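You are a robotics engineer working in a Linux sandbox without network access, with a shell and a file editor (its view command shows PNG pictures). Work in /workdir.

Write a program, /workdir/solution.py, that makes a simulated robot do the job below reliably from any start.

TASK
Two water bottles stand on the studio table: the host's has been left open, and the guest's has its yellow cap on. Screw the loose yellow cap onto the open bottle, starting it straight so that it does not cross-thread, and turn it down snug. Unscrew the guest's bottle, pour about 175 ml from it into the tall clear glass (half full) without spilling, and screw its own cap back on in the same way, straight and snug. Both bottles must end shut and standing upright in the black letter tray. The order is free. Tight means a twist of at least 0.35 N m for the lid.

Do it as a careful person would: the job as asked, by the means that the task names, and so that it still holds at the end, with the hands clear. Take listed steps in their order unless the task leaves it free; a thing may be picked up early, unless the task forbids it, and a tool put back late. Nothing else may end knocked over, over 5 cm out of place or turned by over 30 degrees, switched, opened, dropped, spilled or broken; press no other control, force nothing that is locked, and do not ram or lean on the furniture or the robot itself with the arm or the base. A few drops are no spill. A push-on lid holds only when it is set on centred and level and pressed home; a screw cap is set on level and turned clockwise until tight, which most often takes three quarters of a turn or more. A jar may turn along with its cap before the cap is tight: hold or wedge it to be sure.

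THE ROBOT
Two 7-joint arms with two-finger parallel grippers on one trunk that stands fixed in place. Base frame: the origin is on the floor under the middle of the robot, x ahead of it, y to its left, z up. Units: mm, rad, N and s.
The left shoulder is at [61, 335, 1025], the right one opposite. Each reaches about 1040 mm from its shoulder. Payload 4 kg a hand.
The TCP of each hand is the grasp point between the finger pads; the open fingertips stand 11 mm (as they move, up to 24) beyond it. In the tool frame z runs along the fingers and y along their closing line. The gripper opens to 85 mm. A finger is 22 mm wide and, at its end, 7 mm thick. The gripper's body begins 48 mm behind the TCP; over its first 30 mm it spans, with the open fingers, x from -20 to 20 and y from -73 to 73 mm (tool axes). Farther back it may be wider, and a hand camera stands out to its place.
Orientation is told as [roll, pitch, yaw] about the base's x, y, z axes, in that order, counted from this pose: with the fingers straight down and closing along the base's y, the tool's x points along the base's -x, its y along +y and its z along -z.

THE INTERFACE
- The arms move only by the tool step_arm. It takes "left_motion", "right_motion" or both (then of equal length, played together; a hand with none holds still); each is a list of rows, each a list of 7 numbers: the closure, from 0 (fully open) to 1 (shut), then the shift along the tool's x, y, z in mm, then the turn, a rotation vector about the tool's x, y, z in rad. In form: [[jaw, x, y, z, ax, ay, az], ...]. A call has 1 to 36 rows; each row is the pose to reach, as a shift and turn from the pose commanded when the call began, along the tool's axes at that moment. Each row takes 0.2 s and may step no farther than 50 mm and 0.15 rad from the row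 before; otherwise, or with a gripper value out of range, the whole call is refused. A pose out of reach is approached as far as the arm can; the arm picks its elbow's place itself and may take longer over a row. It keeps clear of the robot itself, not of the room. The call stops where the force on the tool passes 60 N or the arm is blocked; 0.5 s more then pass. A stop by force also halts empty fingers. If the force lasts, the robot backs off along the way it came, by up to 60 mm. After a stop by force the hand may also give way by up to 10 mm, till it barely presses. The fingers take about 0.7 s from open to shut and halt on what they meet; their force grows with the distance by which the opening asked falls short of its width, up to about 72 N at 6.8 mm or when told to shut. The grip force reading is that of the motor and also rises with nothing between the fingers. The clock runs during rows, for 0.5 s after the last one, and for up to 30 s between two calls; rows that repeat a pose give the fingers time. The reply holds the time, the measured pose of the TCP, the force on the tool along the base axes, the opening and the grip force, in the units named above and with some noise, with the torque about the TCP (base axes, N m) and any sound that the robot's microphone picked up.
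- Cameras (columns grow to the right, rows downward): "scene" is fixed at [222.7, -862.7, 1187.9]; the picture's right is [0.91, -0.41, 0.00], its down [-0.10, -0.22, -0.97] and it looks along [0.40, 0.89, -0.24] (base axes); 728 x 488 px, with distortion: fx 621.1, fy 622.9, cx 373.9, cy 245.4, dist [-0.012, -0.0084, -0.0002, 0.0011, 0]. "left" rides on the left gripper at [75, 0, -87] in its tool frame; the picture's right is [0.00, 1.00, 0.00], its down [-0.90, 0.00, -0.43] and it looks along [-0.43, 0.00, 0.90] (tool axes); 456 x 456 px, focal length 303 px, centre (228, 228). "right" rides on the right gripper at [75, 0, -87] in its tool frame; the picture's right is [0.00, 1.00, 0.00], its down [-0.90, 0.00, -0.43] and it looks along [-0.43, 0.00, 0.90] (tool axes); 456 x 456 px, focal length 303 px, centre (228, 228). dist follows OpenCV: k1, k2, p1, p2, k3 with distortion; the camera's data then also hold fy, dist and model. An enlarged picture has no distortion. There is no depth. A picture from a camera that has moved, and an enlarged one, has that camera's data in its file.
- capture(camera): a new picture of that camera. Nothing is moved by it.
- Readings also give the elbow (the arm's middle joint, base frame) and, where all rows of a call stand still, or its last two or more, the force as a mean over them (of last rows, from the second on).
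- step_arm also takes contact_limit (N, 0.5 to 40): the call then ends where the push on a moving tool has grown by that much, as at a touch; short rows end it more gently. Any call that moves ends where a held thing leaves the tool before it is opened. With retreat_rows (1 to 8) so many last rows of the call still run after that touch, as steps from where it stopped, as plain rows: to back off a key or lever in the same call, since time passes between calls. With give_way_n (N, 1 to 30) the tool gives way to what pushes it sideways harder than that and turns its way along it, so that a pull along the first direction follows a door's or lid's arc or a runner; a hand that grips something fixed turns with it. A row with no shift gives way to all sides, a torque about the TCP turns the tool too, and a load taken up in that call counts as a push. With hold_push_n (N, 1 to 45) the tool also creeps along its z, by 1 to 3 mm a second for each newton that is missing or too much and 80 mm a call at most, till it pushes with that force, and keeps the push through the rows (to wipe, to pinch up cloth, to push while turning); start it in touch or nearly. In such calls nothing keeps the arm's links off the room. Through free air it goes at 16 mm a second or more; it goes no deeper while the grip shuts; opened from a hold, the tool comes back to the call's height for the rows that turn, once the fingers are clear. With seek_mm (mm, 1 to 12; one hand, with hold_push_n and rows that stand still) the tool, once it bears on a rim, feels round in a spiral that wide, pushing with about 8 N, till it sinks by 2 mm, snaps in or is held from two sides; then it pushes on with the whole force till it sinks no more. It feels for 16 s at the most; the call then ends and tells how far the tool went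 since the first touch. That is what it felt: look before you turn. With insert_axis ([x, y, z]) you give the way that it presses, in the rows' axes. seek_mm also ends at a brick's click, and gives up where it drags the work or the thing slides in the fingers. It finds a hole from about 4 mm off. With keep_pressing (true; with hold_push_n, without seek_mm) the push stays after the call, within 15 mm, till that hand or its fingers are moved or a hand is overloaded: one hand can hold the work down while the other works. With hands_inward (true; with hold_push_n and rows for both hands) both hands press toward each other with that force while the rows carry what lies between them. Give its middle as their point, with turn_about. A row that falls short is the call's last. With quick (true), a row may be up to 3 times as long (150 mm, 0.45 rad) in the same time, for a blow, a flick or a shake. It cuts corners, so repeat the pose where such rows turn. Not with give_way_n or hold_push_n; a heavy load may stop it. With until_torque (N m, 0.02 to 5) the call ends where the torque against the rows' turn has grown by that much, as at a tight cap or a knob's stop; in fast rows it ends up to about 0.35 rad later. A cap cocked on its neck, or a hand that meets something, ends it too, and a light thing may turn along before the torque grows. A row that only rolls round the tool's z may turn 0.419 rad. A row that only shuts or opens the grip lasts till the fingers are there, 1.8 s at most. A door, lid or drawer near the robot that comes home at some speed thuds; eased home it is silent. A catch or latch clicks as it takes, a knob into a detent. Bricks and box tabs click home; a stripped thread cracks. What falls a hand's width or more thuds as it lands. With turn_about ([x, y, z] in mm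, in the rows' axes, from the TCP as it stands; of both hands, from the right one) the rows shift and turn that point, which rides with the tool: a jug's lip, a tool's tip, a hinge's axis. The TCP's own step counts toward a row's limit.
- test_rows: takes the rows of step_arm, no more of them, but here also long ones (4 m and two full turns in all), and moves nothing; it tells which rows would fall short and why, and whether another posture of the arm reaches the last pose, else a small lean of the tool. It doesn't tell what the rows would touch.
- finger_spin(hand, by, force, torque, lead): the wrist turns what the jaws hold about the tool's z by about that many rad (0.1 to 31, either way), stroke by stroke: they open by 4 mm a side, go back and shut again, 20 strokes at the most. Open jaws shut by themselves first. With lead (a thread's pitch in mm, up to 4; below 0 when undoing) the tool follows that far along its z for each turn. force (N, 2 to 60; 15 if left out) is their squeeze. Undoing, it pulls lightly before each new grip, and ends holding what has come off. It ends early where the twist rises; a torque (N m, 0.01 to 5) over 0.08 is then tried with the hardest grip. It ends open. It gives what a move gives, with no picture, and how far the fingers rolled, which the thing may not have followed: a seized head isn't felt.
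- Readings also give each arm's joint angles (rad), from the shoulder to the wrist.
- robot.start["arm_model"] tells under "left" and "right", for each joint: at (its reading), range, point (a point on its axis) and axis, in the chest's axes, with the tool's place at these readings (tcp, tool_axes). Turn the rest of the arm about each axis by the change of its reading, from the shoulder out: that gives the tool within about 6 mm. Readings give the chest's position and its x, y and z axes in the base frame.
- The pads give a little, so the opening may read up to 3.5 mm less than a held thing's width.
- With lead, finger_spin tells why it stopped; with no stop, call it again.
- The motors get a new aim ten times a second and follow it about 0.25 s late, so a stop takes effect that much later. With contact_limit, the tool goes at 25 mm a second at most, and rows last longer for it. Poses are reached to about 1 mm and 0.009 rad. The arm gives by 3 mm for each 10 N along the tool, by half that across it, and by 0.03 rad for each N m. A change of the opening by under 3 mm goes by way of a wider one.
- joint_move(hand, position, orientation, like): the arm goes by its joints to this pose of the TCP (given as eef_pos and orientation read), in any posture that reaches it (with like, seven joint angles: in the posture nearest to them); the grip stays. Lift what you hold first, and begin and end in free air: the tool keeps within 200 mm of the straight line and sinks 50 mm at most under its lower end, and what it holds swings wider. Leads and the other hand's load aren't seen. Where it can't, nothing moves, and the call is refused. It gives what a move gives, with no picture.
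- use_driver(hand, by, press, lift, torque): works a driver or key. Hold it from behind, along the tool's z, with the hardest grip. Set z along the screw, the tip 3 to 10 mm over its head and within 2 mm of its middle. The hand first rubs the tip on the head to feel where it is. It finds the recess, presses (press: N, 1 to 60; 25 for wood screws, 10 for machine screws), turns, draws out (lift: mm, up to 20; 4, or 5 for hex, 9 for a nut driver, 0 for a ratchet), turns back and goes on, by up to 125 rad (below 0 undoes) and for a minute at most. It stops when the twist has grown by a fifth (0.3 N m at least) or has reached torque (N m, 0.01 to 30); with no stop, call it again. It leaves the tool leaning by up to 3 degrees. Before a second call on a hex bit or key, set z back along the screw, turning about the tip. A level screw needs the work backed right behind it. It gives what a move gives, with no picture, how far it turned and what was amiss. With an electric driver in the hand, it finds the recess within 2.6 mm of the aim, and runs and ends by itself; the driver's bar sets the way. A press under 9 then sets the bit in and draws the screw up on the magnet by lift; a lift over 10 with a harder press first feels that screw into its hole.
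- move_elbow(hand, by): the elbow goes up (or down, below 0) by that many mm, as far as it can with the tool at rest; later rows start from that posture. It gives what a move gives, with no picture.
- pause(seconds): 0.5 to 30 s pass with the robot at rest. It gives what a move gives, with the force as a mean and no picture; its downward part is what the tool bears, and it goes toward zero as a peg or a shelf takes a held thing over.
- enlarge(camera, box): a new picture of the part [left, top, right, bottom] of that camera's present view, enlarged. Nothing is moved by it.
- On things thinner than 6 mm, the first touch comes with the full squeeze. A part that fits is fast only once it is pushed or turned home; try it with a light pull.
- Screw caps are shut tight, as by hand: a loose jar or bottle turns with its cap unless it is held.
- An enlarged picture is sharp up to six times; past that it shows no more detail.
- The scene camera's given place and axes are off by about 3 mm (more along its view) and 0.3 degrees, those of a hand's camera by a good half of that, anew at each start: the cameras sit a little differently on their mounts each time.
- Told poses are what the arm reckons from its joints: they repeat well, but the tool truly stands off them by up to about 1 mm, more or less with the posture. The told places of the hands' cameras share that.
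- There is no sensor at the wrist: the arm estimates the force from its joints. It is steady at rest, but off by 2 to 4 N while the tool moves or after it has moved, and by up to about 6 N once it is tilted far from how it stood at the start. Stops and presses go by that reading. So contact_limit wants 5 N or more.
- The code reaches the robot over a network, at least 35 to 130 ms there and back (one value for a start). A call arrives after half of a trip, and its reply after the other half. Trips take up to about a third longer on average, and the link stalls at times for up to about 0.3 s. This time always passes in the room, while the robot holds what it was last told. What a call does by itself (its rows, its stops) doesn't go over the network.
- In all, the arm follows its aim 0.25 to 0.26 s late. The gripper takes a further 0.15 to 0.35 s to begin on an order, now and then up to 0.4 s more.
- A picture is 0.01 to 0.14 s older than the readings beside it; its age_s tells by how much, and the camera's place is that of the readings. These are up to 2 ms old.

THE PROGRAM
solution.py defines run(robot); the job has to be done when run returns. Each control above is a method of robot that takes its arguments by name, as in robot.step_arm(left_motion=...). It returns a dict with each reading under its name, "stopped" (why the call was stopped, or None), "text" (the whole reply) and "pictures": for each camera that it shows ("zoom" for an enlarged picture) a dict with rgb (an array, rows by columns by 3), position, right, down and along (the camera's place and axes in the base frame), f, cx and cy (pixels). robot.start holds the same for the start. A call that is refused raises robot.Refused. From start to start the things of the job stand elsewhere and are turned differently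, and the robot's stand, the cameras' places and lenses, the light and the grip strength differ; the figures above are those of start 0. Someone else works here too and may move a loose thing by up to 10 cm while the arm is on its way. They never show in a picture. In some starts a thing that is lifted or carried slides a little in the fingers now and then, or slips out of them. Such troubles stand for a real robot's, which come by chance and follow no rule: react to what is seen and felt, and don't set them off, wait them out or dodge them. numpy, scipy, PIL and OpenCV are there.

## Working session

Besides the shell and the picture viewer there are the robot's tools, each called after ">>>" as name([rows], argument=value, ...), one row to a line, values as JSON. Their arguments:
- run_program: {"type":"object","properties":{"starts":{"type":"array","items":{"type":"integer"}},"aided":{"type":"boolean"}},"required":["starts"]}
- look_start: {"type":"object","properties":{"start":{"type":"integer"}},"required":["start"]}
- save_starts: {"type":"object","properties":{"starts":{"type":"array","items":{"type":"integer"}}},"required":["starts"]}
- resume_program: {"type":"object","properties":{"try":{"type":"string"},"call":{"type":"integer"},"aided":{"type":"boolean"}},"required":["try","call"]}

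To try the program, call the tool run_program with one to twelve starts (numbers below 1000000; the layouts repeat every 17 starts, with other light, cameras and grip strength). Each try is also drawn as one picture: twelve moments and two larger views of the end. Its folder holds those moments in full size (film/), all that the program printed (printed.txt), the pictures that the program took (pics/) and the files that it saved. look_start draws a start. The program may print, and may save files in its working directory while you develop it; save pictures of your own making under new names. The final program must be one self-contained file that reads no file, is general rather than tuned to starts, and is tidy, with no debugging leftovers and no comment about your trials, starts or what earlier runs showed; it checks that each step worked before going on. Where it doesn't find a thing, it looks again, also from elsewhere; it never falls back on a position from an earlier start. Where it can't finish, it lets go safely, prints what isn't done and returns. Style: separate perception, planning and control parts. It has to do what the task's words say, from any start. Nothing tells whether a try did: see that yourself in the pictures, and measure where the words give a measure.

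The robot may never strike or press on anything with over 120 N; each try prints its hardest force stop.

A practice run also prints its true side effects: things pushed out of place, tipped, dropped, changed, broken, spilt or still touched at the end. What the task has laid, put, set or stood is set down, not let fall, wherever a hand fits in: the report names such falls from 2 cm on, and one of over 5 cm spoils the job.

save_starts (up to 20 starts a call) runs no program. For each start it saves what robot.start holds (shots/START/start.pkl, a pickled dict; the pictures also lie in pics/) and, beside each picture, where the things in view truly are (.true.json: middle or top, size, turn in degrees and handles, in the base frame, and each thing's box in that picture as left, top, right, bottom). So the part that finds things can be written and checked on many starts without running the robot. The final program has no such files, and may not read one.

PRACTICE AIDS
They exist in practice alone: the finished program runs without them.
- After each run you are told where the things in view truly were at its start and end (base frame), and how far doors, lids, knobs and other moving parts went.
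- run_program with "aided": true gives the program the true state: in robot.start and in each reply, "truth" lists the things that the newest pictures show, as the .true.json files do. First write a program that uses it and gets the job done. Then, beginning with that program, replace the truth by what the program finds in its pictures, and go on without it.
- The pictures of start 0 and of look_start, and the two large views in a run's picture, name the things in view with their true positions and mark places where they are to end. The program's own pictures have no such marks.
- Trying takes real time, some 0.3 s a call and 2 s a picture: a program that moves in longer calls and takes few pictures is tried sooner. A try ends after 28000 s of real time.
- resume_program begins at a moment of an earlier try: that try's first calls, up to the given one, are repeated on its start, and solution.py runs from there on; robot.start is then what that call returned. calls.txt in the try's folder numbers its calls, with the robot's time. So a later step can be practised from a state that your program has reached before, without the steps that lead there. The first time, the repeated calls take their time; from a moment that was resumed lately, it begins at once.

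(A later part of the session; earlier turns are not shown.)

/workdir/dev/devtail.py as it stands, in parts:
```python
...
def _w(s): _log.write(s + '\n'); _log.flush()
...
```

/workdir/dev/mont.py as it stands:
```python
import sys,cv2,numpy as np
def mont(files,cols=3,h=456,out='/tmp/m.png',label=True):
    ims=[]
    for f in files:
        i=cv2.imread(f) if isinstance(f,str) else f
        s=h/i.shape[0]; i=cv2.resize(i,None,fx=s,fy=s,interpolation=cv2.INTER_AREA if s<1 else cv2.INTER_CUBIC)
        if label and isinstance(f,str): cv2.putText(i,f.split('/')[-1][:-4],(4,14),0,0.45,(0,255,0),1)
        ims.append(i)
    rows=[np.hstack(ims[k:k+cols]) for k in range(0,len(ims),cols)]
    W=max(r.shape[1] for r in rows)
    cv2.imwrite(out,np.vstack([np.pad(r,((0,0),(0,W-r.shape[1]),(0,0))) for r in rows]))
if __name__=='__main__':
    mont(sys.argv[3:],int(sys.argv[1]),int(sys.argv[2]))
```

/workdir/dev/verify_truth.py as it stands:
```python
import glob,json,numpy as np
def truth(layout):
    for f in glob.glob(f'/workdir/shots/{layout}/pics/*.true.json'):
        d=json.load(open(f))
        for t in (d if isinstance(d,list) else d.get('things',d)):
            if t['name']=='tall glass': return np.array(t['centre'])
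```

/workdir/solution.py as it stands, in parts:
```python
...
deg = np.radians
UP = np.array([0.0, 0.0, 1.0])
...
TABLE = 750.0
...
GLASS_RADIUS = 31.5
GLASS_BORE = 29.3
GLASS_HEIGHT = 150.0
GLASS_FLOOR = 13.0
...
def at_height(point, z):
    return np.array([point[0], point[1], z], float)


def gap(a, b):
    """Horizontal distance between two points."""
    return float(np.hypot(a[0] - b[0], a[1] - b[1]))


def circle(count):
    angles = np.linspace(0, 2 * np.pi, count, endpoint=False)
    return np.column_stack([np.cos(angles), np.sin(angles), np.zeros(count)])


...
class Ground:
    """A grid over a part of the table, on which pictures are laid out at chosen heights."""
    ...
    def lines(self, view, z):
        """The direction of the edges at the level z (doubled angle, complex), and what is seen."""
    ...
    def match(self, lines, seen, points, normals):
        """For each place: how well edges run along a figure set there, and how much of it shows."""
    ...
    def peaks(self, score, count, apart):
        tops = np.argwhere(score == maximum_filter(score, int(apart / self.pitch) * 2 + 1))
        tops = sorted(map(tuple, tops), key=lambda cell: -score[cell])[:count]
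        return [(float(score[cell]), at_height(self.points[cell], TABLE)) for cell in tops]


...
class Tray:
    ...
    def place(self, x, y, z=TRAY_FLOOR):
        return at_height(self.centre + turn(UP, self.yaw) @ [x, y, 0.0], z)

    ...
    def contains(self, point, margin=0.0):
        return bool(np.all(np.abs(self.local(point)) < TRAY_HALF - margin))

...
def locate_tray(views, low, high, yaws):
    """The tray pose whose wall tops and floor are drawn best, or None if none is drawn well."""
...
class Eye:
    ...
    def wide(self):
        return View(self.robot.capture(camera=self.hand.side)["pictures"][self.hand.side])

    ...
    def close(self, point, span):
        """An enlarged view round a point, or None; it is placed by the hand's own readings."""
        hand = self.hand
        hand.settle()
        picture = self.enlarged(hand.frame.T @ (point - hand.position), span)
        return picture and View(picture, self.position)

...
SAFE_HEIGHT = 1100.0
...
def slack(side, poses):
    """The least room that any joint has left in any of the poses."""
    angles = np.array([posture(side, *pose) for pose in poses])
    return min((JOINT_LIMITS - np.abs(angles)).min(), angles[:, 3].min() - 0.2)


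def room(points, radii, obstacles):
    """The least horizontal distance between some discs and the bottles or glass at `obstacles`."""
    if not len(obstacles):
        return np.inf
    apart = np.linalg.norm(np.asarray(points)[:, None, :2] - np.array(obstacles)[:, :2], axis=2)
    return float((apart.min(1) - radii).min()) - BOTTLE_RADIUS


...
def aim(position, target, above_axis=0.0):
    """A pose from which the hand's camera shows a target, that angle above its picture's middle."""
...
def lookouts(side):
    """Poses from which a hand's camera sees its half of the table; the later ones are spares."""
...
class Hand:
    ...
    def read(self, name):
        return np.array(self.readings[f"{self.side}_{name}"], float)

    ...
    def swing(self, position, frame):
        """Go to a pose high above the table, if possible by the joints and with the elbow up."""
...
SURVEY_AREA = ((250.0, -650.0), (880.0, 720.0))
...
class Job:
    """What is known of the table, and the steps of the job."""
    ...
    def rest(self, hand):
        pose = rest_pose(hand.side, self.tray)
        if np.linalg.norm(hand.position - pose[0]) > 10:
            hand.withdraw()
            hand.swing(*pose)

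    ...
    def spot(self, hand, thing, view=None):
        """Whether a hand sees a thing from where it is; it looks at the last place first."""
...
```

```bash
cd /workdir; sed -n 331,660p src/p6*.py; tail -5 src/p4*.py; head -16 src/p5*.py
```

```text
            elif cap.axis[2] < 0:
                hand.move_cap(cap, *plan_turn_over(self.cap_place, self.tray, self.obstacles()))
                hand.roll_over(cap.foot)
            else:
                return
        raise Trouble(f"the {cap.name} will not lie upright")

    def pick_cap(self, cap):
        """Pick a lying cap up with the right hand."""
        hand = self.right
        if cap.lost:
            self.retrieve(cap)
        else:
            self.come_over(hand, cap)
            self.cap_place = cap.foot
        hand.grip_cap(cap)
        hand.learn_load()
        hand.raise_cap()
        hand.check_load()
        if hand.load.has_slid(4):
            hand.feel_down(cap.foot[2])
            raise Trouble(f"the {cap.name} was sliding out of the right hand")
        hand.withdraw()

    def fetch_cap(self, bottle):
        """Get the held bottle's cap into the right hand, from its neck or from where it lies."""
        hand = self.right
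        yaw = bearing(SHOULDERS["right"], bottle.foot) - HALF_ROLL * self.calibrated
        hand.release(ROUND_CAP)
        hand.swing(bottle.foot + (CAP_SEAT + CAP_GRIP + HOVER) * UP, top_frame(yaw))
        self.left.release(ROUND_BODY)
        askew = bottle not in self.snug and hand.eye.sees_cap_on(bottle.foot)
        if not self.calibrated:
            self.calibrate(bottle)
        if not askew:
            self.measure_neck(bottle)
        self.left.take(bottle, ON_BODY)
        if askew or bottle in self.snug:
            self.unscrew(bottle)
        if askew:
            self.put_cap_aside()
        if not hand.load:
            hand.withdraw()
            self.pick_cap(self.caps[bottle])

    def grip_on_neck(self, bottle, roll, jaw):
        """Roll the opened right hand round the cap on a neck, and grip it level and centred."""
        hand, cap = self.right, self.caps[bottle]
        cap.foot = at_height(bottle.foot, hand.load_foot[2])
        hand.release(LOOSE_ON_CAP)
        hand.go(cap.foot + CAP_GRIP * UP, top_frame(hand.yaw))
        if roll:
            hand.follow(hand.roll_poses(roll, 0.14))
        hand.take(cap, jaw)

    def unscrew(self, bottle):
        """Take the cap off the held bottle with the right hand, which hovers over it."""
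        hand, cap = self.right, self.caps[bottle]
        frame, cap.foot = top_frame(hand.yaw), bottle.foot + CAP_SEAT * UP
        hand.go(cap.foot + (CAP_GRIP + 20) * UP, frame)
        hand.creep(cap.foot + CAP_GRIP * UP, frame)
        hand.take(cap, HARD_ON_CAP)
        self.snug.discard(bottle)
        bottle.shape = OPEN_NECK
        for _ in range(3):
            hand.follow(hand.roll_poses(0.4, 0.05, THREAD_LEAD))
            hand.follow(hand.roll_poses(2 * HALF_ROLL - 0.4, 0.14, THREAD_LEAD + 0.2))
            if hand.comes_free():
                break
            self.grip_on_neck(bottle, -2 * HALF_ROLL, HARD_ON_CAP)
        else:
            raise Trouble(f"the cap does not come off the {bottle.name}")
        hand.withdraw()
        hand.learn_load()

    def lower_cap(self, bottle):
        """Lower the held cap onto the neck under it; returns whether it has gone over the mouth."""
        hand = self.right
        goal = hand.pose_for(bottle.foot + (CAP_SEAT - 3) * UP, hand.yaw)
        return any(hand.feel(*goal, step=1.0) and self.cap_is_on(bottle) for _ in range(2))

    def cap_is_on(self, bottle):
        return self.right.load_foot[2] < bottle.foot[2] + CAP_SEAT + 7

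    def seat_cap(self, bottle):
        """Set the held cap level and centred on the neck, while the left hand gives it play."""
        hand, yaw = self.right, bearing(SHOULDERS["right"], bottle.foot) + HALF_ROLL
        hand.swing(at_height(bottle.foot, SAFE_HEIGHT), top_frame(yaw))
        hand.go(*hand.pose_for(bottle.foot + (CAP_SEAT + HOVER) * UP, yaw))
        self.left.release(ROUND_BODY)
        self.measure_neck(bottle)
        hand.check_load()
        above = bottle.foot + (MOUTH_HEIGHT + 4) * UP
        hand.go(*hand.pose_for(above + 12 * UP, yaw))
        hand.check_load()
        hand.go_exactly(*hand.pose_for(above, yaw))
        on = self.lower_cap(bottle)
        self.left.take(bottle, ON_BODY)
        if not on:
            hand.play([(hand.position, hand.frame)] * 3, hold_push_n=8, seek_mm=4)
            if not self.cap_is_on(bottle):
                hand.load.thing.lost = True
                raise Trouble(f"the cap does not go onto the {bottle.name}")
        if hand.load.has_slid(1.5):
            self.grip_on_neck(bottle, 0.0, ON_CAP)

    def run_down(self, bottle):
        """Turn the seated cap clockwise to the end of its thread; returns by how much."""
        hand, turned = self.right, 0.0
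        for _ in range(3):
            for angle, step in ((4.1, 0.14), (1.2, 0.04)):
                start = hand.yaw
                stopped = hand.play(hand.roll_poses(-angle, step), hold_push_n=6, until_torque=0.45)
                turned += (start - hand.yaw + 0.3) % (2 * np.pi) - 0.3
                if stopped:
                    return turned
            self.grip_on_neck(bottle, 2 * HALF_ROLL, ON_CAP)
        raise Trouble(f"the cap does not take the thread of the {bottle.name}")

    def tighten(self, bottle, idle):
        """Turn the cap on in small steps until it is snug; `idle` is the moment with no twist."""
        hand = self.right
        hand.pause(0.5)
        idle = (idle + hand.read("moment")[2]) / 2
        for needed in np.linspace(SNUG, TIGHT_ENOUGH, 20):
            hand.play(hand.roll_poses(-0.014, 0.03))
            hand.pause(0.5)
            twist = hand.read("moment")[2] - idle
            if twist > needed:
                return twist
        raise Trouble(f"the cap of the {bottle.name} does not get snug")

    def open_up(self, bottle):
        """End with the open bottle in the tray and in the left hand, and its cap in the right."""
        hand = self.right
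        if hand.load and (hand.load.thing is not self.caps[bottle] or hand.load.thing.lost):
            self.put_cap_aside()
        self.hold_in_tray(bottle)
        if not hand.load:
            self.fetch_cap(bottle)
            self.hold_in_tray(bottle)

    def shut(self, bottle):
        """End with the bottle in the tray under its own cap, snug, and the hands off it."""
        hand = self.right
        self.open_up(bottle)
        self.seat_cap(bottle)
        idle = hand.read("moment")[2]
        degrees = np.degrees(self.run_down(bottle))
        if degrees < 200:
            raise Trouble(f"the cap of the {bottle.name} jams after {degrees:.0f} degrees")
        twist = self.tighten(bottle, idle)
        hand.release(LOOSE_ON_CAP)
        hand.go(bottle.foot + (CAP_SEAT + CAP_GRIP + HOVER) * UP)
        self.left.release(OPEN)
        if hand.eye.measure(SHUT_NECK, bottle.foot, check_top=True) is None:
            raise Trouble(f"the cap of the {bottle.name} does not look straight")
        print(f"The {bottle.name} is shut: {degrees:.0f} degrees, {twist:.2f} N m.")
        bottle.shape = SHUT_NECK
        self.snug.add(bottle)
        self.rest(hand)
        self.left.withdraw()

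    # Pouring

    def watch_glass(self):
        """Let the right hand look at the glass; returns whether it is still in its place."""
        eye, near = self.right.eye, self.glass
        foot = eye.measure_glass(near)
        if foot is None:
            places = glass_candidates([eye.wide()], near[:2] - 130, near[:2] + 130, 1.5)[:4]
            found = (eye.measure_glass(place, 12) for _, place in places)
            foot = next((foot for foot in found if foot is not None), None)
        if foot is None:
            raise Trouble("the glass is out of sight")
        if gap(foot, near) < 14:
            return True
        print("The glass has been moved.")
        self.glass = foot
        return False

    def bring_to_glass(self, bottle):
        """Hold the open bottle upright beside the glass's rim; returns the hand's heading."""
        hand = self.left
        self.right.swing(*glass_watch_pose(self.glass, bottle.foot, self.tray))
        self.lift(bottle)
        hand.carry([at_height(hand.load_foot, POUR_CARRY)])
        for _ in range(5):
            stages = plan_pour(hand.load, self.glass, (hand.load_foot, hand.yaw), [self.host.foot])
            hand.fly(stages)
            if not hand.check_load() and self.watch_glass():
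                return stages[-1][1]
        raise Trouble("the bottle and the glass do not stay in their places")

    def tilt(self, yaw, end, step):
        """Turn the held bottle over the glass to a tilt, by at most `step` a row."""
        hand = self.left
        start = np.arctan2(hand.load_axis @ heading(yaw + np.pi / 2), hand.load_axis[2])
        hand.go(*pour_pose(hand.load, self.glass, yaw, start))
        hand.follow([pour_pose(hand.load, self.glass, yaw, angle)
                     for angle in np.linspace(start, end, int(abs(end - start) / step) + 2)[1:]])

    def fill_glass(self, yaw):
        """Pour most of the water, see how high it stands, and top it up."""
        eye, middle = self.right.eye, self.glass + GLASS_HEIGHT / 2 * UP
        before = eye.close(middle, 190)
        glass = locate_glass(before, self.glass, 20)
        if glass is None or gap(glass, self.glass) > 16:
            raise Trouble("the glass is not under the bottle")
        self.tilt(yaw, tilt_for(GLASS_FLOOR) - deg(3), deg(1))
        lag = 0.0
        for goal in (POUR_LEVEL - 40, POUR_LEVEL - 16, POUR_LEVEL, POUR_LEVEL, POUR_LEVEL):
            tilt = tilt_for(goal + lag)
            self.left.check_load()
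            self.tilt(yaw, tilt, deg(0.25))
            self.left.pause(5.0)
            expected = level_at(tilt) - lag
            seen = water_level(before, eye.close(middle, 190), glass, expected)
            level = seen or expected
            lag = level_at(tilt) - level
            if level > POUR_LEVEL - 2.5:
                self.served = True
                print(f"The glass holds about {(level - GLASS_FLOOR) * ML_PER_MM:.0f} ml, judged by",
                      "its water line." if seen else "the bottle's tilt alone.")
                return
        raise Trouble("the glass does not fill")

    def pour(self, bottle):
        """Pour from the open, held bottle and stand it in the tray again."""
        hand = self.left
        yaw = self.bring_to_glass(bottle)
        try:
            self.tilt(yaw, READY_TILT, deg(3))
            self.fill_glass(yaw)
        finally:
            if hand.load:
                self.tilt(yaw, READY_TILT, deg(3))
                hand.pause(1.5)
                self.tilt(yaw, 0.0, deg(3))
        self.rest(self.right)
        hand.check_load()
        if self.check_tray():
            self.put_in_tray(bottle)
        else:
            self.carry_over(bottle.foot, hand.load.yaw)
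            hand.set_down(bottle.foot)
        self.regrip(bottle)

    # The job

    def cap_host(self):
        if self.host not in self.snug:
            self.shut(self.host)

    def serve_guest(self):
        if not self.served:
            self.open_up(self.guest)
            self.regrip(self.guest)
            self.pour(self.guest)

    def cap_guest(self):
        if self.guest not in self.snug:
            self.shut(self.guest)

    def tidy(self):
        """See that both bottles still stand in the tray, and bring back one that does not."""
        self.put_back()
        self.rest(self.left)
        self.rest(self.right)
        self.check_tray()
        for bottle in (self.host, self.guest):
            if not self.spot(self.right, bottle):
                self.look_round(bottle)
            if not self.in_tray(bottle):
                self.hold_in_tray(bottle)
                self.put_back()
                self.rest(self.left)

    def recover(self):
        """Bring both hands to where any step can begin; a cap that is free stays in the hand."""
        hand = self.right
        if hand.load and hand.position[2] < SAFE_HEIGHT - 20 and not hand.comes_free():
            hand.release(LOOSE_ON_CAP)
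        hand.withdraw()
        if self.tray:
            self.rest(hand)
            self.put_back()

    def persist(self, step):
        """Do a step, beginning it anew when something goes wrong; returns whether it got done."""
        for _ in range(ATTEMPTS):
            try:
                step()
                return True
            except self.mishaps as mishap:
                print(f"Trouble: {mishap}.")
            for _ in range(3):
                try:
                    self.recover()
                    break
                except self.mishaps as mishap:
                    print(f"Trouble: {mishap}.")
        return False

    def left_undone(self):
        undone = [] if self.served else ["the glass is not poured"]
        for bottle in (self.host, self.guest):
            if bottle not in self.snug:
                undone.append(f"the {bottle.name} has not been shut snug")
            if self.tray is None or bottle.foot is None or not self.in_tray(bottle):
                undone.append(f"the {bottle.name} is not in the tray")
        return undone


def run(robot):
    job = Job(robot)
    checked = job.persist(job.survey)
    if checked:
        for step in (job.cap_host, job.serve_guest, job.cap_guest, job.put_cap_aside):
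            job.persist(step)
        checked = job.persist(job.tidy)
    undone = job.left_undone() + ["the bottles could not be checked"] * (not checked)
    print("Not done: " + "; ".join(undone) + "." if undone else "The job is done.")
def rest_pose(side, tray):
    """A pose out of the other hand's way; the right hand has the tray in view from there."""
    if side == "left":
        return np.array([330.0, 520.0, 1230.0]), side_frame(0, deg(55))
    return aim(np.array([320.0, -300.0, 1290.0]), tray.centre, deg(17))


# ---------------------------------------------------------------- control

OPEN, ROUND_BODY, ROUND_CAP, LOOSE_ON_CAP, SHUT = 0.0, 0.1, 0.42, 0.53, 0.97
ON_BODY, ON_CAP, HARD_ON_CAP = 0.39, 0.71, 0.73
BODY_WIDTHS, CAP_WIDTHS = (54.5, 66.0), (28.5, 33.0)
LEAST_GRIP = 8.0        # N: with less, nothing is held
BETWEEN_PADS = np.array([1, 0, 1])     # the tool's axes along which a held thing can slide
MOST_LEAN = deg(10)
REFERENCE = np.diag([-1.0, 1.0, -1.0])


@dataclass(eq=False)
class Thing:
    """A cap or a bottle, known by its yellow part, and where it last stood."""
```

```bash
cd /workdir/dev; ls; cat t_g6.py; cat t_h7.py; cat build.py; cat devtail.py; cat ed.py; cat mk.sh
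```

```text
__pycache__
build.py
data.py
devtail.py
e1.py
e2.py
e3.py
e4.py
ed.py
exp_fall.py
exp_level.py
exp_lift.py
kin.py
lg.sh
lib.py
mk.sh
mont.py
pics.py
reach.py
rp.py
sl.py
survey_prog.py
t_a.py
t_b.py
t_cal.py
t_cal2.py
t_cal3.py
t_dbg.py
t_fit.py
t_g5.py
t_g6.py
t_glass.py
t_glass2.py
t_h7.py
t_held.py
t_hollow.py
t_inhand.py
t_inhand2.py
t_lev2.py
t_lev3.py
t_lev4.py
t_lev5.py
t_level.py
t_mount.py
t_mount2.py
t_mount3.py
t_plan.py
t_plan2.py
t_plan3.py
t_tight.py
t_turn.py
t_yellow.py
verify.py
verify_truth.py
import build,pics,glob,sys,json
exec(build.source('p6').replace("maximum_filter(floor, 5)), 6, 25)","maximum_filter(floor, 5)), 40, 25)"))
from verify_truth import truth
def look_pose(place):
    return aim(at_height(place - [70, 0, 0], SAFE_HEIGHT + 20), place + GLASS_HEIGHT * UP)
for run in sys.argv[1:]:
    s=int(run.split('start')[1])
    fs=[f for f in sorted(glob.glob(f'/workdir/runs/{run}/pics/*.png'),key=lambda f:int(f.split('/')[-1].split('_')[0])) if 'zoom' not in f and not f.split('/')[-1].startswith('000')][2:6]
    views=[View(pics.load(f)) for f in fs]
    g=truth(s%17)
    for vs,name in ((views,'all'),(views[:1],'v0'),(views[2:3],'v2')):
        c=glass_candidates(vs,*SURVEY_AREA,1.5)
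        c=[(sc,p) for sc,p in c if slack('left',[look_pose(p)])>0.05]
        print(run, name, ' '.join(f"{'*' if gap(p,g)<15 else ''}{sc:.2f}({p[0]:.0f},{p[1]:.0f})" for sc,p in c[:12]))
for y in (-300,-150,0,150,300,450,600,720):
    print(y,[x for x in range(250,900,50) if slack('left',[look_pose(np.array([x,y,750.]))])>0.05])
import build,pics,glob,sys,json
exec(build.source('p6'))
np.set_printoptions(precision=2,suppress=True)
P='/workdir/runs/022_start2002/pics/'
axes=top_frame(0).T@upright(0)
for place in (CAMERA_PLACE,CAMERA_PLACE+[1,0,0],CAMERA_PLACE+[-1,0.5,1]):
    foot=np.array([0,0,26.])
    for n in (180,270,272,303):
        v=View(pics.load(P+f'{n}_zoom'),place,CAMERA_AXES)
        s=fit_held(v,CAP,foot,axes)
        print(n,'known',foot,'seen',s)
        if n==272:
            for drop in (0,8,-6,20,40):
                f0=foot-drop*axes[:,2]
                print('   drop',drop,[ (round(m,2),(p-foot).round(1).tolist(),round(su,2)) for m,p,su in (refine_fit(v,CAP,f0,axes,sh,(50,50,12)) for sh in rough_shifts(v,CAP,f0,axes,14))])
            print('   near',refine_fit(v,CAP,foot,axes,np.zeros(3),(50,50,12)))
        if n in (180,270) and s is not None: foot=s*[1,0,1]
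import glob,sys
def source(upto='p9'):
    return ''.join(open(f).read() for f in sorted(glob.glob('/workdir/src/p*.py')) if f.split('/')[-1][:2]<=upto)
if __name__=='__main__':
    s=source()
    if 'final' not in sys.argv: s+=open('/workdir/dev/devtail.py').read()
    open('/workdir/solution.py','w').write(s); compile(s,'s','exec'); print(len(s.splitlines()),'lines')


# ======== DEV LOGGING (not part of the final program) ========
import time as _time, sys as _sys, traceback as _tb, builtins as _bi
_log = open('log.txt', 'w'); _T0 = _time.time(); _N = [0]
def _w(s): _log.write(s + '\n'); _log.flush()
def print(*a):
    _w('>>> ' + ' '.join(map(str, a)))
    if not str(a[0]).startswith('tilt'): _bi.print(*a)
def _f(v, n=1): return '[' + ' '.join(f'{x:.{n}f}' for x in np.ravel(v)) + ']'
def _who():
    return '/'.join(f.name for f in _tb.extract_stack()[:-2] if f.name not in ('run', 'call', 'play', 'follow', 'wrapped', '<module>', '<lambda>', 'places') and 'solution' in f.filename)[-60:]
class _Spy:
    def __init__(s, r): s._r = r; s.start = r.start; s.Refused = r.Refused; s.T = {}
    def __getattr__(s, name):
        def wrapped(**k):
            _N[0] += 1; t = _time.time()
            try: r = getattr(s._r, name)(**k)
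            except s.Refused as e: _w(f'{_N[0]} {_who()} {name} REFUSED {e} {str(k)[:200]}'); raise
            o = f'{_N[0]} {_who()} {name}'
            if 'time' in r:
                h = k.get('hand') or ('left' if 'left_motion' in k else 'right' if 'right_motion' in k else None)
                for h in ([h] if h else ['left', 'right']):
                    o += f" {h[0].upper()} p{_f(r[h+'_eef_pos'])} F{_f(r[h+'_ft_force'],0)} Mz{r[h+'_moment'][2]:.2f} w{r[h+'_grip_width']} g{r[h+'_grip_force']:.0f}"
                    if name != 'pause': o += f" q{_f(r[h+'_joint angles'])}"
                o += f" t{r['time']:.0f}/{_time.time()-_T0:.0f}"
                if r['stopped']: o += ' STOP ' + r['stopped'][:150]
                ex = {a: b for a, b in r.items() if 'joints allow' not in a and not a.startswith(('left_', 'right_', 'chest', 'stopped')) and a not in ('text', 'time', 'truth', 'pictures')}
                if ex: o += f' EXTRA {ex}'
            _w(o)
            for t in r.get('truth', []):
                if t['name'] in ('water bottle', 'lid', 'tall glass', 'letter tray'):
                    key = (t['name'], tuple(t['centre']), t['tilt'])
                    if key not in s.T: s.T[key] = 1; _w(f"      TRUE {t['name']} {t['centre']} tilt {t['tilt']} yaw {t['yaw']}")
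            return r
        return wrapped
def _trace(name, fmt):
    f = globals()[name]
    def wrapped(*a, **k):
        r = f(*a, **k); _w(f'      {name} ' + fmt(r, *a)); return r
    globals()[name] = wrapped
_trace("fit_yellow", lambda r, v, sh, foot, *a: f"{len(sh)} {_f(r[0])} d{_f(r[0]-foot)} sup {r[1]:.2f}")
_trace('glass_candidates', lambda r, *a: ' '.join(f'{s:.2f}{_f(p[:2],0)}' for s, p in r[:3]))
_trace('locate_tray', lambda r, *a: f'{_f(r.centre)} {np.degrees(r.yaw):.1f}' if r else 'None')
_trace('cheapest', lambda r, o, what: f'{what}: {r}'.replace('\n', ''))
np.set_printoptions(precision=2, suppress=True, linewidth=200)
_run = run
def run(robot):
    try: _run(_Spy(robot))
    except Exception: _w(_tb.format_exc()); _bi.print(_tb.format_exc()[-400:])
    _w(f'END wall {_time.time()-_T0:.0f}')
def sub(f,a,b):
    f='/workdir/src/'+f; s=open(f).read(); assert s.count(a)==1,(f,s.count(a),a); open(f,'w').write(s.replace(a,b))
def between(f,a,b,new):
    f='/workdir/src/'+f; s=open(f).read(); i=s.index(a); j=s.index(b,i) if b else len(s); open(f,'w').write(s[:i]+new+s[j:])
#!/bin/bash
# mk.sh "{0:'invert',...}"
cd /workdir/dev; python3 build.py; sed "s/MODES_HERE/$1/" exp_fall.py >> ../solution.py; python3 -c "compile(open('../solution.py').read(),'s','exec')"
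```

```bash
cd /workdir/dev; time python3 t_g6.py $(cd ../runs; ls -d 022_* 021_* 020_*) 2>&1 | grep -E " all |^[-0-9]+ \[" | cut -c1-230
```

```text
020_start1003 all 0.33(536,200) *0.27(627,306) 0.23(792,214) 0.21(669,-146) 0.21(578,-242) 0.21(760,-56) 0.20(252,-81) 0.19(768,243) 0.19(765,-12) 0.19(786,48) 0.18(682,280) 0.18(255,-189)
020_start1004 all *0.36(586,428) 0.34(508,237) 0.23(669,-146) 0.22(764,-14) 0.22(771,244) 0.21(567,-238) 0.21(777,166) 0.21(764,-45) 0.20(764,33) 0.18(250,-80) 0.17(669,40) 0.17(483,26)
020_start1005 all *0.44(622,402) 0.31(626,231) 0.25(742,-87) 0.25(738,50) 0.24(752,130) 0.20(800,242) 0.20(736,-22) 0.18(428,-62) 0.18(424,0) 0.18(464,-267) 0.18(640,3) 0.18(422,86)
020_start1006 all *0.40(456,238) 0.33(654,202) 0.21(770,117) 0.21(670,-142) 0.21(783,176) 0.20(762,-51) 0.19(252,84) 0.19(765,-16) 0.18(670,10) 0.18(794,220) 0.17(768,38) 0.17(306,381)
020_start1007 all 0.36(532,238) *0.29(678,453) 0.24(784,-92) 0.23(788,219) 0.22(764,-30) 0.22(567,-198) 0.21(784,50) 0.21(774,279) 0.20(507,-266) 0.18(642,-212) 0.18(764,124) 0.18(252,-304)
020_start1008 all 0.39(430,194) *0.33(490,320) 0.21(699,176) 0.21(696,-132) 0.21(387,28) 0.20(384,-38) 0.20(693,250) 0.20(658,219) 0.20(370,208) 0.19(795,196) 0.19(368,150) 0.18(267,-300)
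020_start1009 all *0.39(476,216) 0.26(741,-134) 0.24(632,196) 0.23(428,26) 0.21(736,9) 0.20(747,219) 0.20(424,-36) 0.20(734,-46) 0.19(678,158) 0.18(400,348) 0.18(640,404) 0.18(422,-150)
020_start1010 all 0.33(652,285) *0.29(504,396) 0.25(782,-96) 0.24(777,48) 0.22(762,-6) 0.21(456,-82) 0.21(668,12) 0.20(669,39) 0.20(788,168) 0.19(784,294) 0.19(519,-88) 0.18(796,220)
020_start1011 all *0.35(594,441) 0.30(606,237) 0.26(741,-136) 0.23(740,138) 0.23(426,26) 0.21(738,-54) 0.21(742,30) 0.20(746,66) 0.20(424,-36) 0.19(663,208) 0.18(422,-136) 0.18(748,178)
020_start1012 all *0.38(560,483) 0.29(564,274) 0.24(774,52) 0.24(783,-105) 0.21(610,312) 0.20(756,-32) 0.19(758,282) 0.18(670,188) 0.18(777,218) 0.17(783,126) 0.16(663,116) 0.16(664,-104)
020_start1013 all *0.41(570,370) 0.29(513,212) 0.24(735,-135) 0.22(423,-38) 0.22(417,44) 0.21(742,64) 0.20(734,34) 0.20(732,-54) 0.20(525,-242) 0.19(420,-136) 0.19(638,3) 0.18(729,249)
020_start1014 all *0.37(543,534) 0.29(508,249) 0.26(784,-105) 0.24(776,56) 0.22(764,-32) 0.20(778,222) 0.20(764,291) 0.19(255,-304) 0.16(638,-142) 0.16(492,-274) 0.16(681,604) 0.16(579,-63)
021_start1015 all *0.40(519,512) 0.31(486,258) 0.25(742,-90) 0.22(736,45) 0.22(752,117) 0.21(740,-30) 0.19(754,220) 0.19(424,-6) 0.18(736,291) 0.18(420,90) 0.18(465,-267) 0.18(706,294)
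021_start1016 all *0.35(474,274) 0.25(640,366) 0.25(734,-148) 0.24(741,-12) 0.24(423,-14) 0.24(606,140) 0.22(732,-72) 0.21(423,-72) 0.21(420,-190) 0.20(500,633) 0.20(422,-226) 0.19(405,338)
021_start1017 all *0.36(462,441) 0.32(504,152) 0.24(646,369) 0.23(734,-148) 0.22(742,-10) 0.22(734,-74) 0.21(504,638) 0.20(428,-216) 0.19(522,4) 0.18(532,694) 0.18(718,69) 0.17(687,70)
021_start1018 all *0.40(572,423) 0.37(556,213) 0.21(766,244) 0.21(669,88) 0.21(666,-146) 0.21(790,216) 0.20(756,-54) 0.20(518,260) 0.20(760,-10) 0.20(792,176) 0.19(760,34) 0.18(580,-240)
021_start1019 all 0.34(531,219) *0.31(390,468) 0.23(717,-152) 0.22(705,128) 0.22(694,-94) 0.21(708,224) 0.20(798,244) 0.19(600,322) 0.19(687,52) 0.18(812,150) 0.18(696,282) 0.18(606,384)
021_start1020 all 0.32(534,202) *0.31(626,310) 0.24(790,218) 0.20(788,177) 0.20(766,248) 0.20(756,-51) 0.19(578,-238) 0.19(760,-9) 0.19(244,-78) 0.19(783,51) 0.18(666,-142) 0.18(792,118)
022_start2001 all *0.39(518,513) 0.31(484,261) 0.26(736,51) 0.26(740,-80) 0.24(742,120) 0.21(639,-12) 0.20(729,-4) 0.20(746,225) 0.19(744,297) 0.19(424,-63) 0.19(458,-268) 0.18(423,0)
022_start2002 all *0.36(472,280) 0.26(740,-9) 0.25(606,141) 0.24(642,369) 0.24(422,-10) 0.23(732,-146) 0.22(732,-69) 0.22(498,638) 0.21(423,-70) 0.21(639,94) 0.20(420,-225) 0.20(418,-189)
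022_start2003 all 0.35(502,153) *0.32(458,444) 0.24(648,376) 0.24(734,-146) 0.23(732,-72) 0.22(682,74) 0.22(744,-8) 0.22(501,640) 0.21(718,70) 0.19(426,-214) 0.18(528,696) 0.18(735,206)
022_start2004 all *0.44(570,418) 0.33(560,213) 0.23(790,218) 0.22(669,-144) 0.21(669,90) 0.21(766,246) 0.20(519,261) 0.20(759,-52) 0.19(764,-9) 0.19(760,27) 0.19(790,177) 0.18(668,9)
022_start2005 all 0.31(530,222) 0.22(597,318) 0.22(690,-84) 0.22(704,132) 0.21(687,57) 0.20(702,226) 0.20(790,248) *0.20(390,468) 0.19(662,298) 0.19(308,150) 0.19(718,-148) 0.19(602,382)
022_start2006 all *0.33(622,312) 0.31(531,202) 0.22(786,218) 0.21(764,249) 0.21(756,-51) 0.19(676,284) 0.19(576,-238) 0.19(666,-144) 0.19(777,30) 0.18(789,177) 0.17(459,50) 0.17(663,6)
022_start2007 all *0.41(585,426) 0.31(507,243) 0.21(770,248) 0.21(792,219) 0.21(765,-46) 0.20(762,-8) 0.19(762,33) 0.18(578,-244) 0.18(669,-146) 0.18(580,147) 0.18(669,38) 0.17(789,86)
022_start2008 all *0.47(624,400) 0.29(626,231) 0.26(746,-88) 0.24(759,126) 0.21(738,54) 0.18(429,-62) 0.18(422,87) 0.18(423,0) 0.17(738,-9) 0.17(642,610) 0.17(462,-273) 0.17(646,-40)
022_start2009 all *0.39(452,238) 0.28(651,204) 0.21(765,120) 0.21(758,-48) 0.20(668,-141) 0.19(780,177) 0.19(786,220) 0.18(778,32) 0.17(246,-76) 0.17(666,40) 0.16(664,12) 0.16(483,28)
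022_start2010 all *0.32(675,450) 0.29(530,236) 0.24(782,-99) 0.22(759,-32) 0.22(774,46) 0.20(562,-198) 0.20(783,216) 0.20(508,-270) 0.19(765,284) 0.18(783,136) 0.17(639,-213) 0.17(636,-135)
022_start2011 all 0.39(429,192) *0.33(489,320) 0.23(660,216) 0.22(694,170) 0.21(370,204) 0.20(694,249) 0.20(386,24) 0.20(698,-136) 0.20(702,66) 0.19(384,-39) 0.18(693,-44) 0.18(381,-136)
022_start2012 all *0.42(476,216) 0.29(633,195) 0.23(736,-138) 0.22(418,45) 0.21(423,-38) 0.21(735,34) 0.21(244,-81) 0.21(735,-58) 0.19(740,111) 0.19(422,-135) 0.19(639,4) 0.18(255,-188)
-300 [250, 300, 350, 400]
-150 [250, 300, 350, 400, 450, 500, 550, 600, 650, 700]
0 [250, 300, 350, 400, 450, 500, 550, 600, 650, 700, 750, 800, 850]
150 [250, 300, 350, 400, 450, 500, 550, 600, 650, 700, 750, 800, 850]
300 [300, 350, 400, 450, 500, 550, 600, 650, 700, 750, 800, 850]
450 [250, 300, 350, 400, 450, 500, 550, 600, 650, 700, 750, 800, 850]
600 [250, 300, 350, 400, 450, 500, 550, 600, 650, 700, 750, 800, 850]
720 [250, 300, 350, 400, 450, 500, 550, 600, 650, 700, 750, 800]
real	1m3.331s
user	1m0.141s
sys	0m2.132s
```

```bash
cd /workdir/dev; ls ../runs/022_start2005/pics | head -40; python3 mont.py 3 456 $(ls ../runs/022_start2005/pics/*.png | grep -v zoom | grep -v 000_ | sort -t/ -k5 -n | head -8 | tail -6); cat verify_truth.py
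```

```text
000_left.json
000_left.png
000_right.json
000_right.png
000_scene.json
000_scene.png
001_left.json
001_left.png
002_right.json
002_right.png
005_left.json
005_left.png
007_zoom.json
007_zoom.png
008_zoom.json
008_zoom.png
009_zoom.json
009_zoom.png
010_zoom.json
010_zoom.png
013_right.json
013_right.png
015_zoom.json
015_zoom.png
017_left.json
017_left.png
020_right.json
020_right.png
030_left.json
030_left.png
033_right.json
033_right.png
035_left.json
035_left.png
038_right.json
038_right.png
048_left.json
048_left.png
051_right.json
051_right.png
import glob,json,numpy as np
def truth(layout):
    for f in glob.glob(f'/workdir/shots/{layout}/pics/*.true.json'):
        d=json.load(open(f))
        for t in (d if isinstance(d,list) else d.get('things',d)):
            if t['name']=='tall glass': return np.array(t['centre'])
```

View /tmp/m.png

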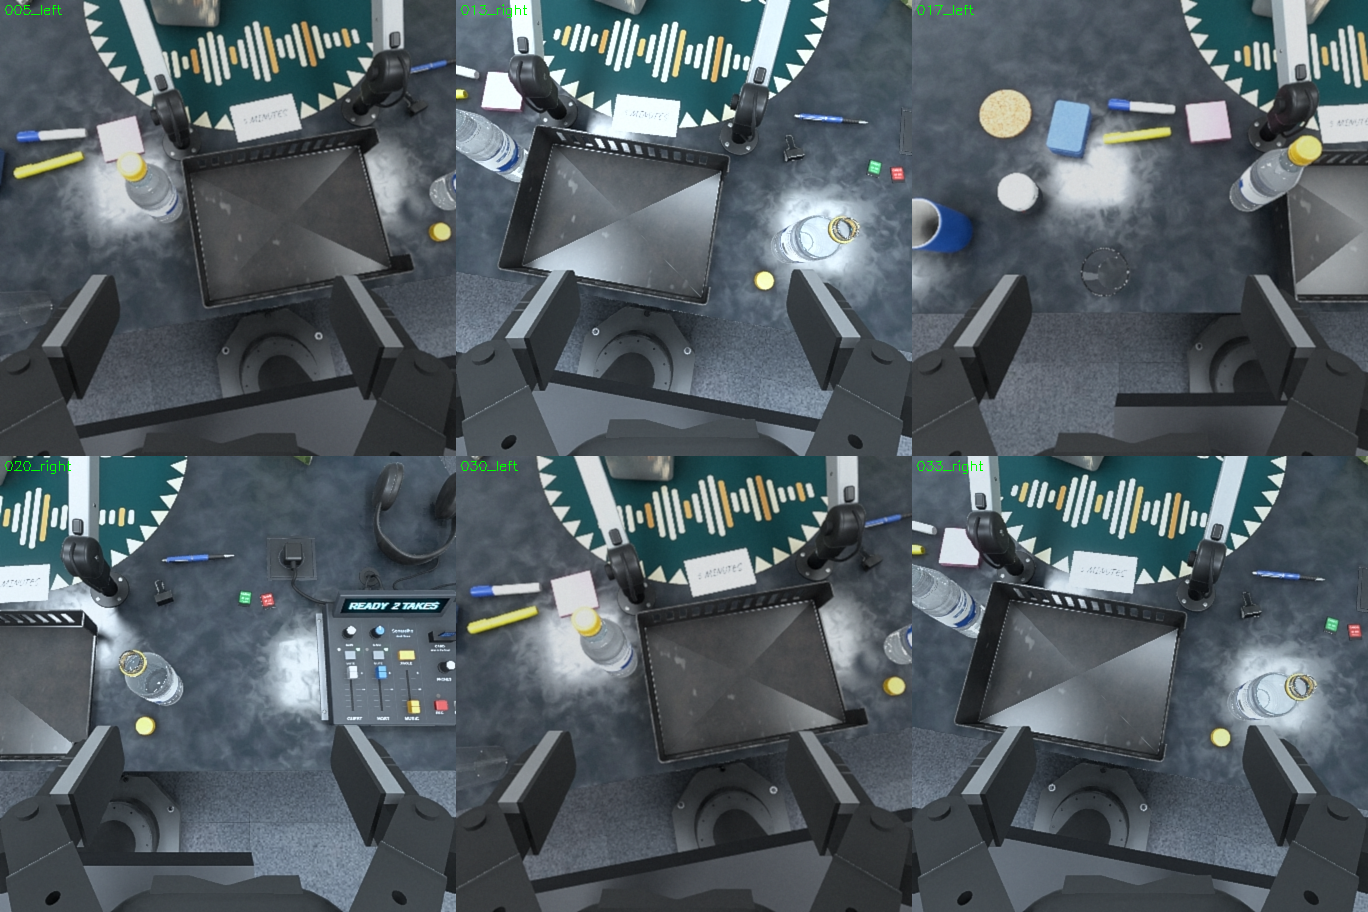

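```bash
cd /workdir/dev; cat > exp_glass.py <<'EOF'


def _look_pose(place):
    return aim(at_height(place - [70, 0, 0], SAFE_HEIGHT + 20), place + GLASS_HEIGHT * UP)
def _score(hand, place):
    view = hand.eye.close(place + GLASS_HEIGHT / 2 * UP, 190)
    if view is None: return -1
    return _gc([view], place[:2] - 12, place[:2] + 12, 0.8)[0][0]
def _gc(views, low, high, pitch):
    ground = Ground(np.subtract(low, 40), np.add(high, 40), pitch)
    ring = circle(240)
    scores = []
    for radius, height in ((GLASS_RADIUS - 0.8, GLASS_HEIGHT), (GLASS_BORE - 1.0, GLASS_FLOOR)):
        layers = (ground.lines(view, TABLE + height) for view in views)
        total, share = np.sum([ground.match(*layer, radius * ring, ring) for layer in layers], 0)
        scores.append(np.maximum(total, 0) / np.maximum(share, min(len(views), 2)))
    rim, floor = scores
    return ground.peaks(np.sqrt(rim * maximum_filter(floor, 5)), 40, 25)
def _run(robot):
    g = [np.array(t['centre']) for t in robot.start['truth'] if t['name'] == 'tall glass']
    job = Job(robot)
    things, views = (job.host, job.guest, job.caps[job.host]), []
    for index in range(2):
        for hand in (job.left, job.right):
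            (hand.go if index else hand.swing)(*lookouts(hand.side)[index])
            views.append(hand.eye.wide())
            for thing in things:
                if thing.foot is None:
                    job.spot(hand, thing, views[-1])
    job.tray = locate_tray(views, *SURVEY_AREA, deg(np.arange(-45, 45.1, 1.5)))
    job.rest(job.right)
    bottles = [job.host.foot, job.guest.foot]
    c = [(s, p) for s, p in _gc(views, *SURVEY_AREA, 1.5) if room([p], 0, bottles) > 20 and not job.tray.contains(p) and slack('left', [_look_pose(p)]) > 0.05][:10]
    far = [_score(job.left, p) for s, p in c]
    near = []
    for s, p in c:
        try:
            job.left.swing(*_look_pose(p)); near.append(_score(job.left, p))
        except Trouble as e: near.append(-2)
    _w('RES ' + ' | '.join(f"{'*' if g and gap(p, g[0]) < 15 else ''}({p[0]:.0f},{p[1]:.0f}) {s:.2f} {a:.2f} {b:.2f}" for (s, p), a, b in zip(c, far, near)))
    for index in range(2, 6):
        job.left.swing(*lookouts('left')[index]); views.append(job.left.eye.wide())
        c = [(s, p) for s, p in _gc(views, *SURVEY_AREA, 1.5) if room([p], 0, bottles) > 20 and not job.tray.contains(p) and slack('left', [_look_pose(p)]) > 0.05][:4]
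        _w(f'IDX{index} ' + ' | '.join(f"{'*' if g and gap(p, g[0]) < 15 else ''}({p[0]:.0f},{p[1]:.0f}) {s:.2f}" for s, p in c))
EOF
python3 build.py; cat exp_glass.py >> ../solution.py; python3 -c "compile(open('../solution.py').read(),'s','exec')"
```

```text
1913 lines
```

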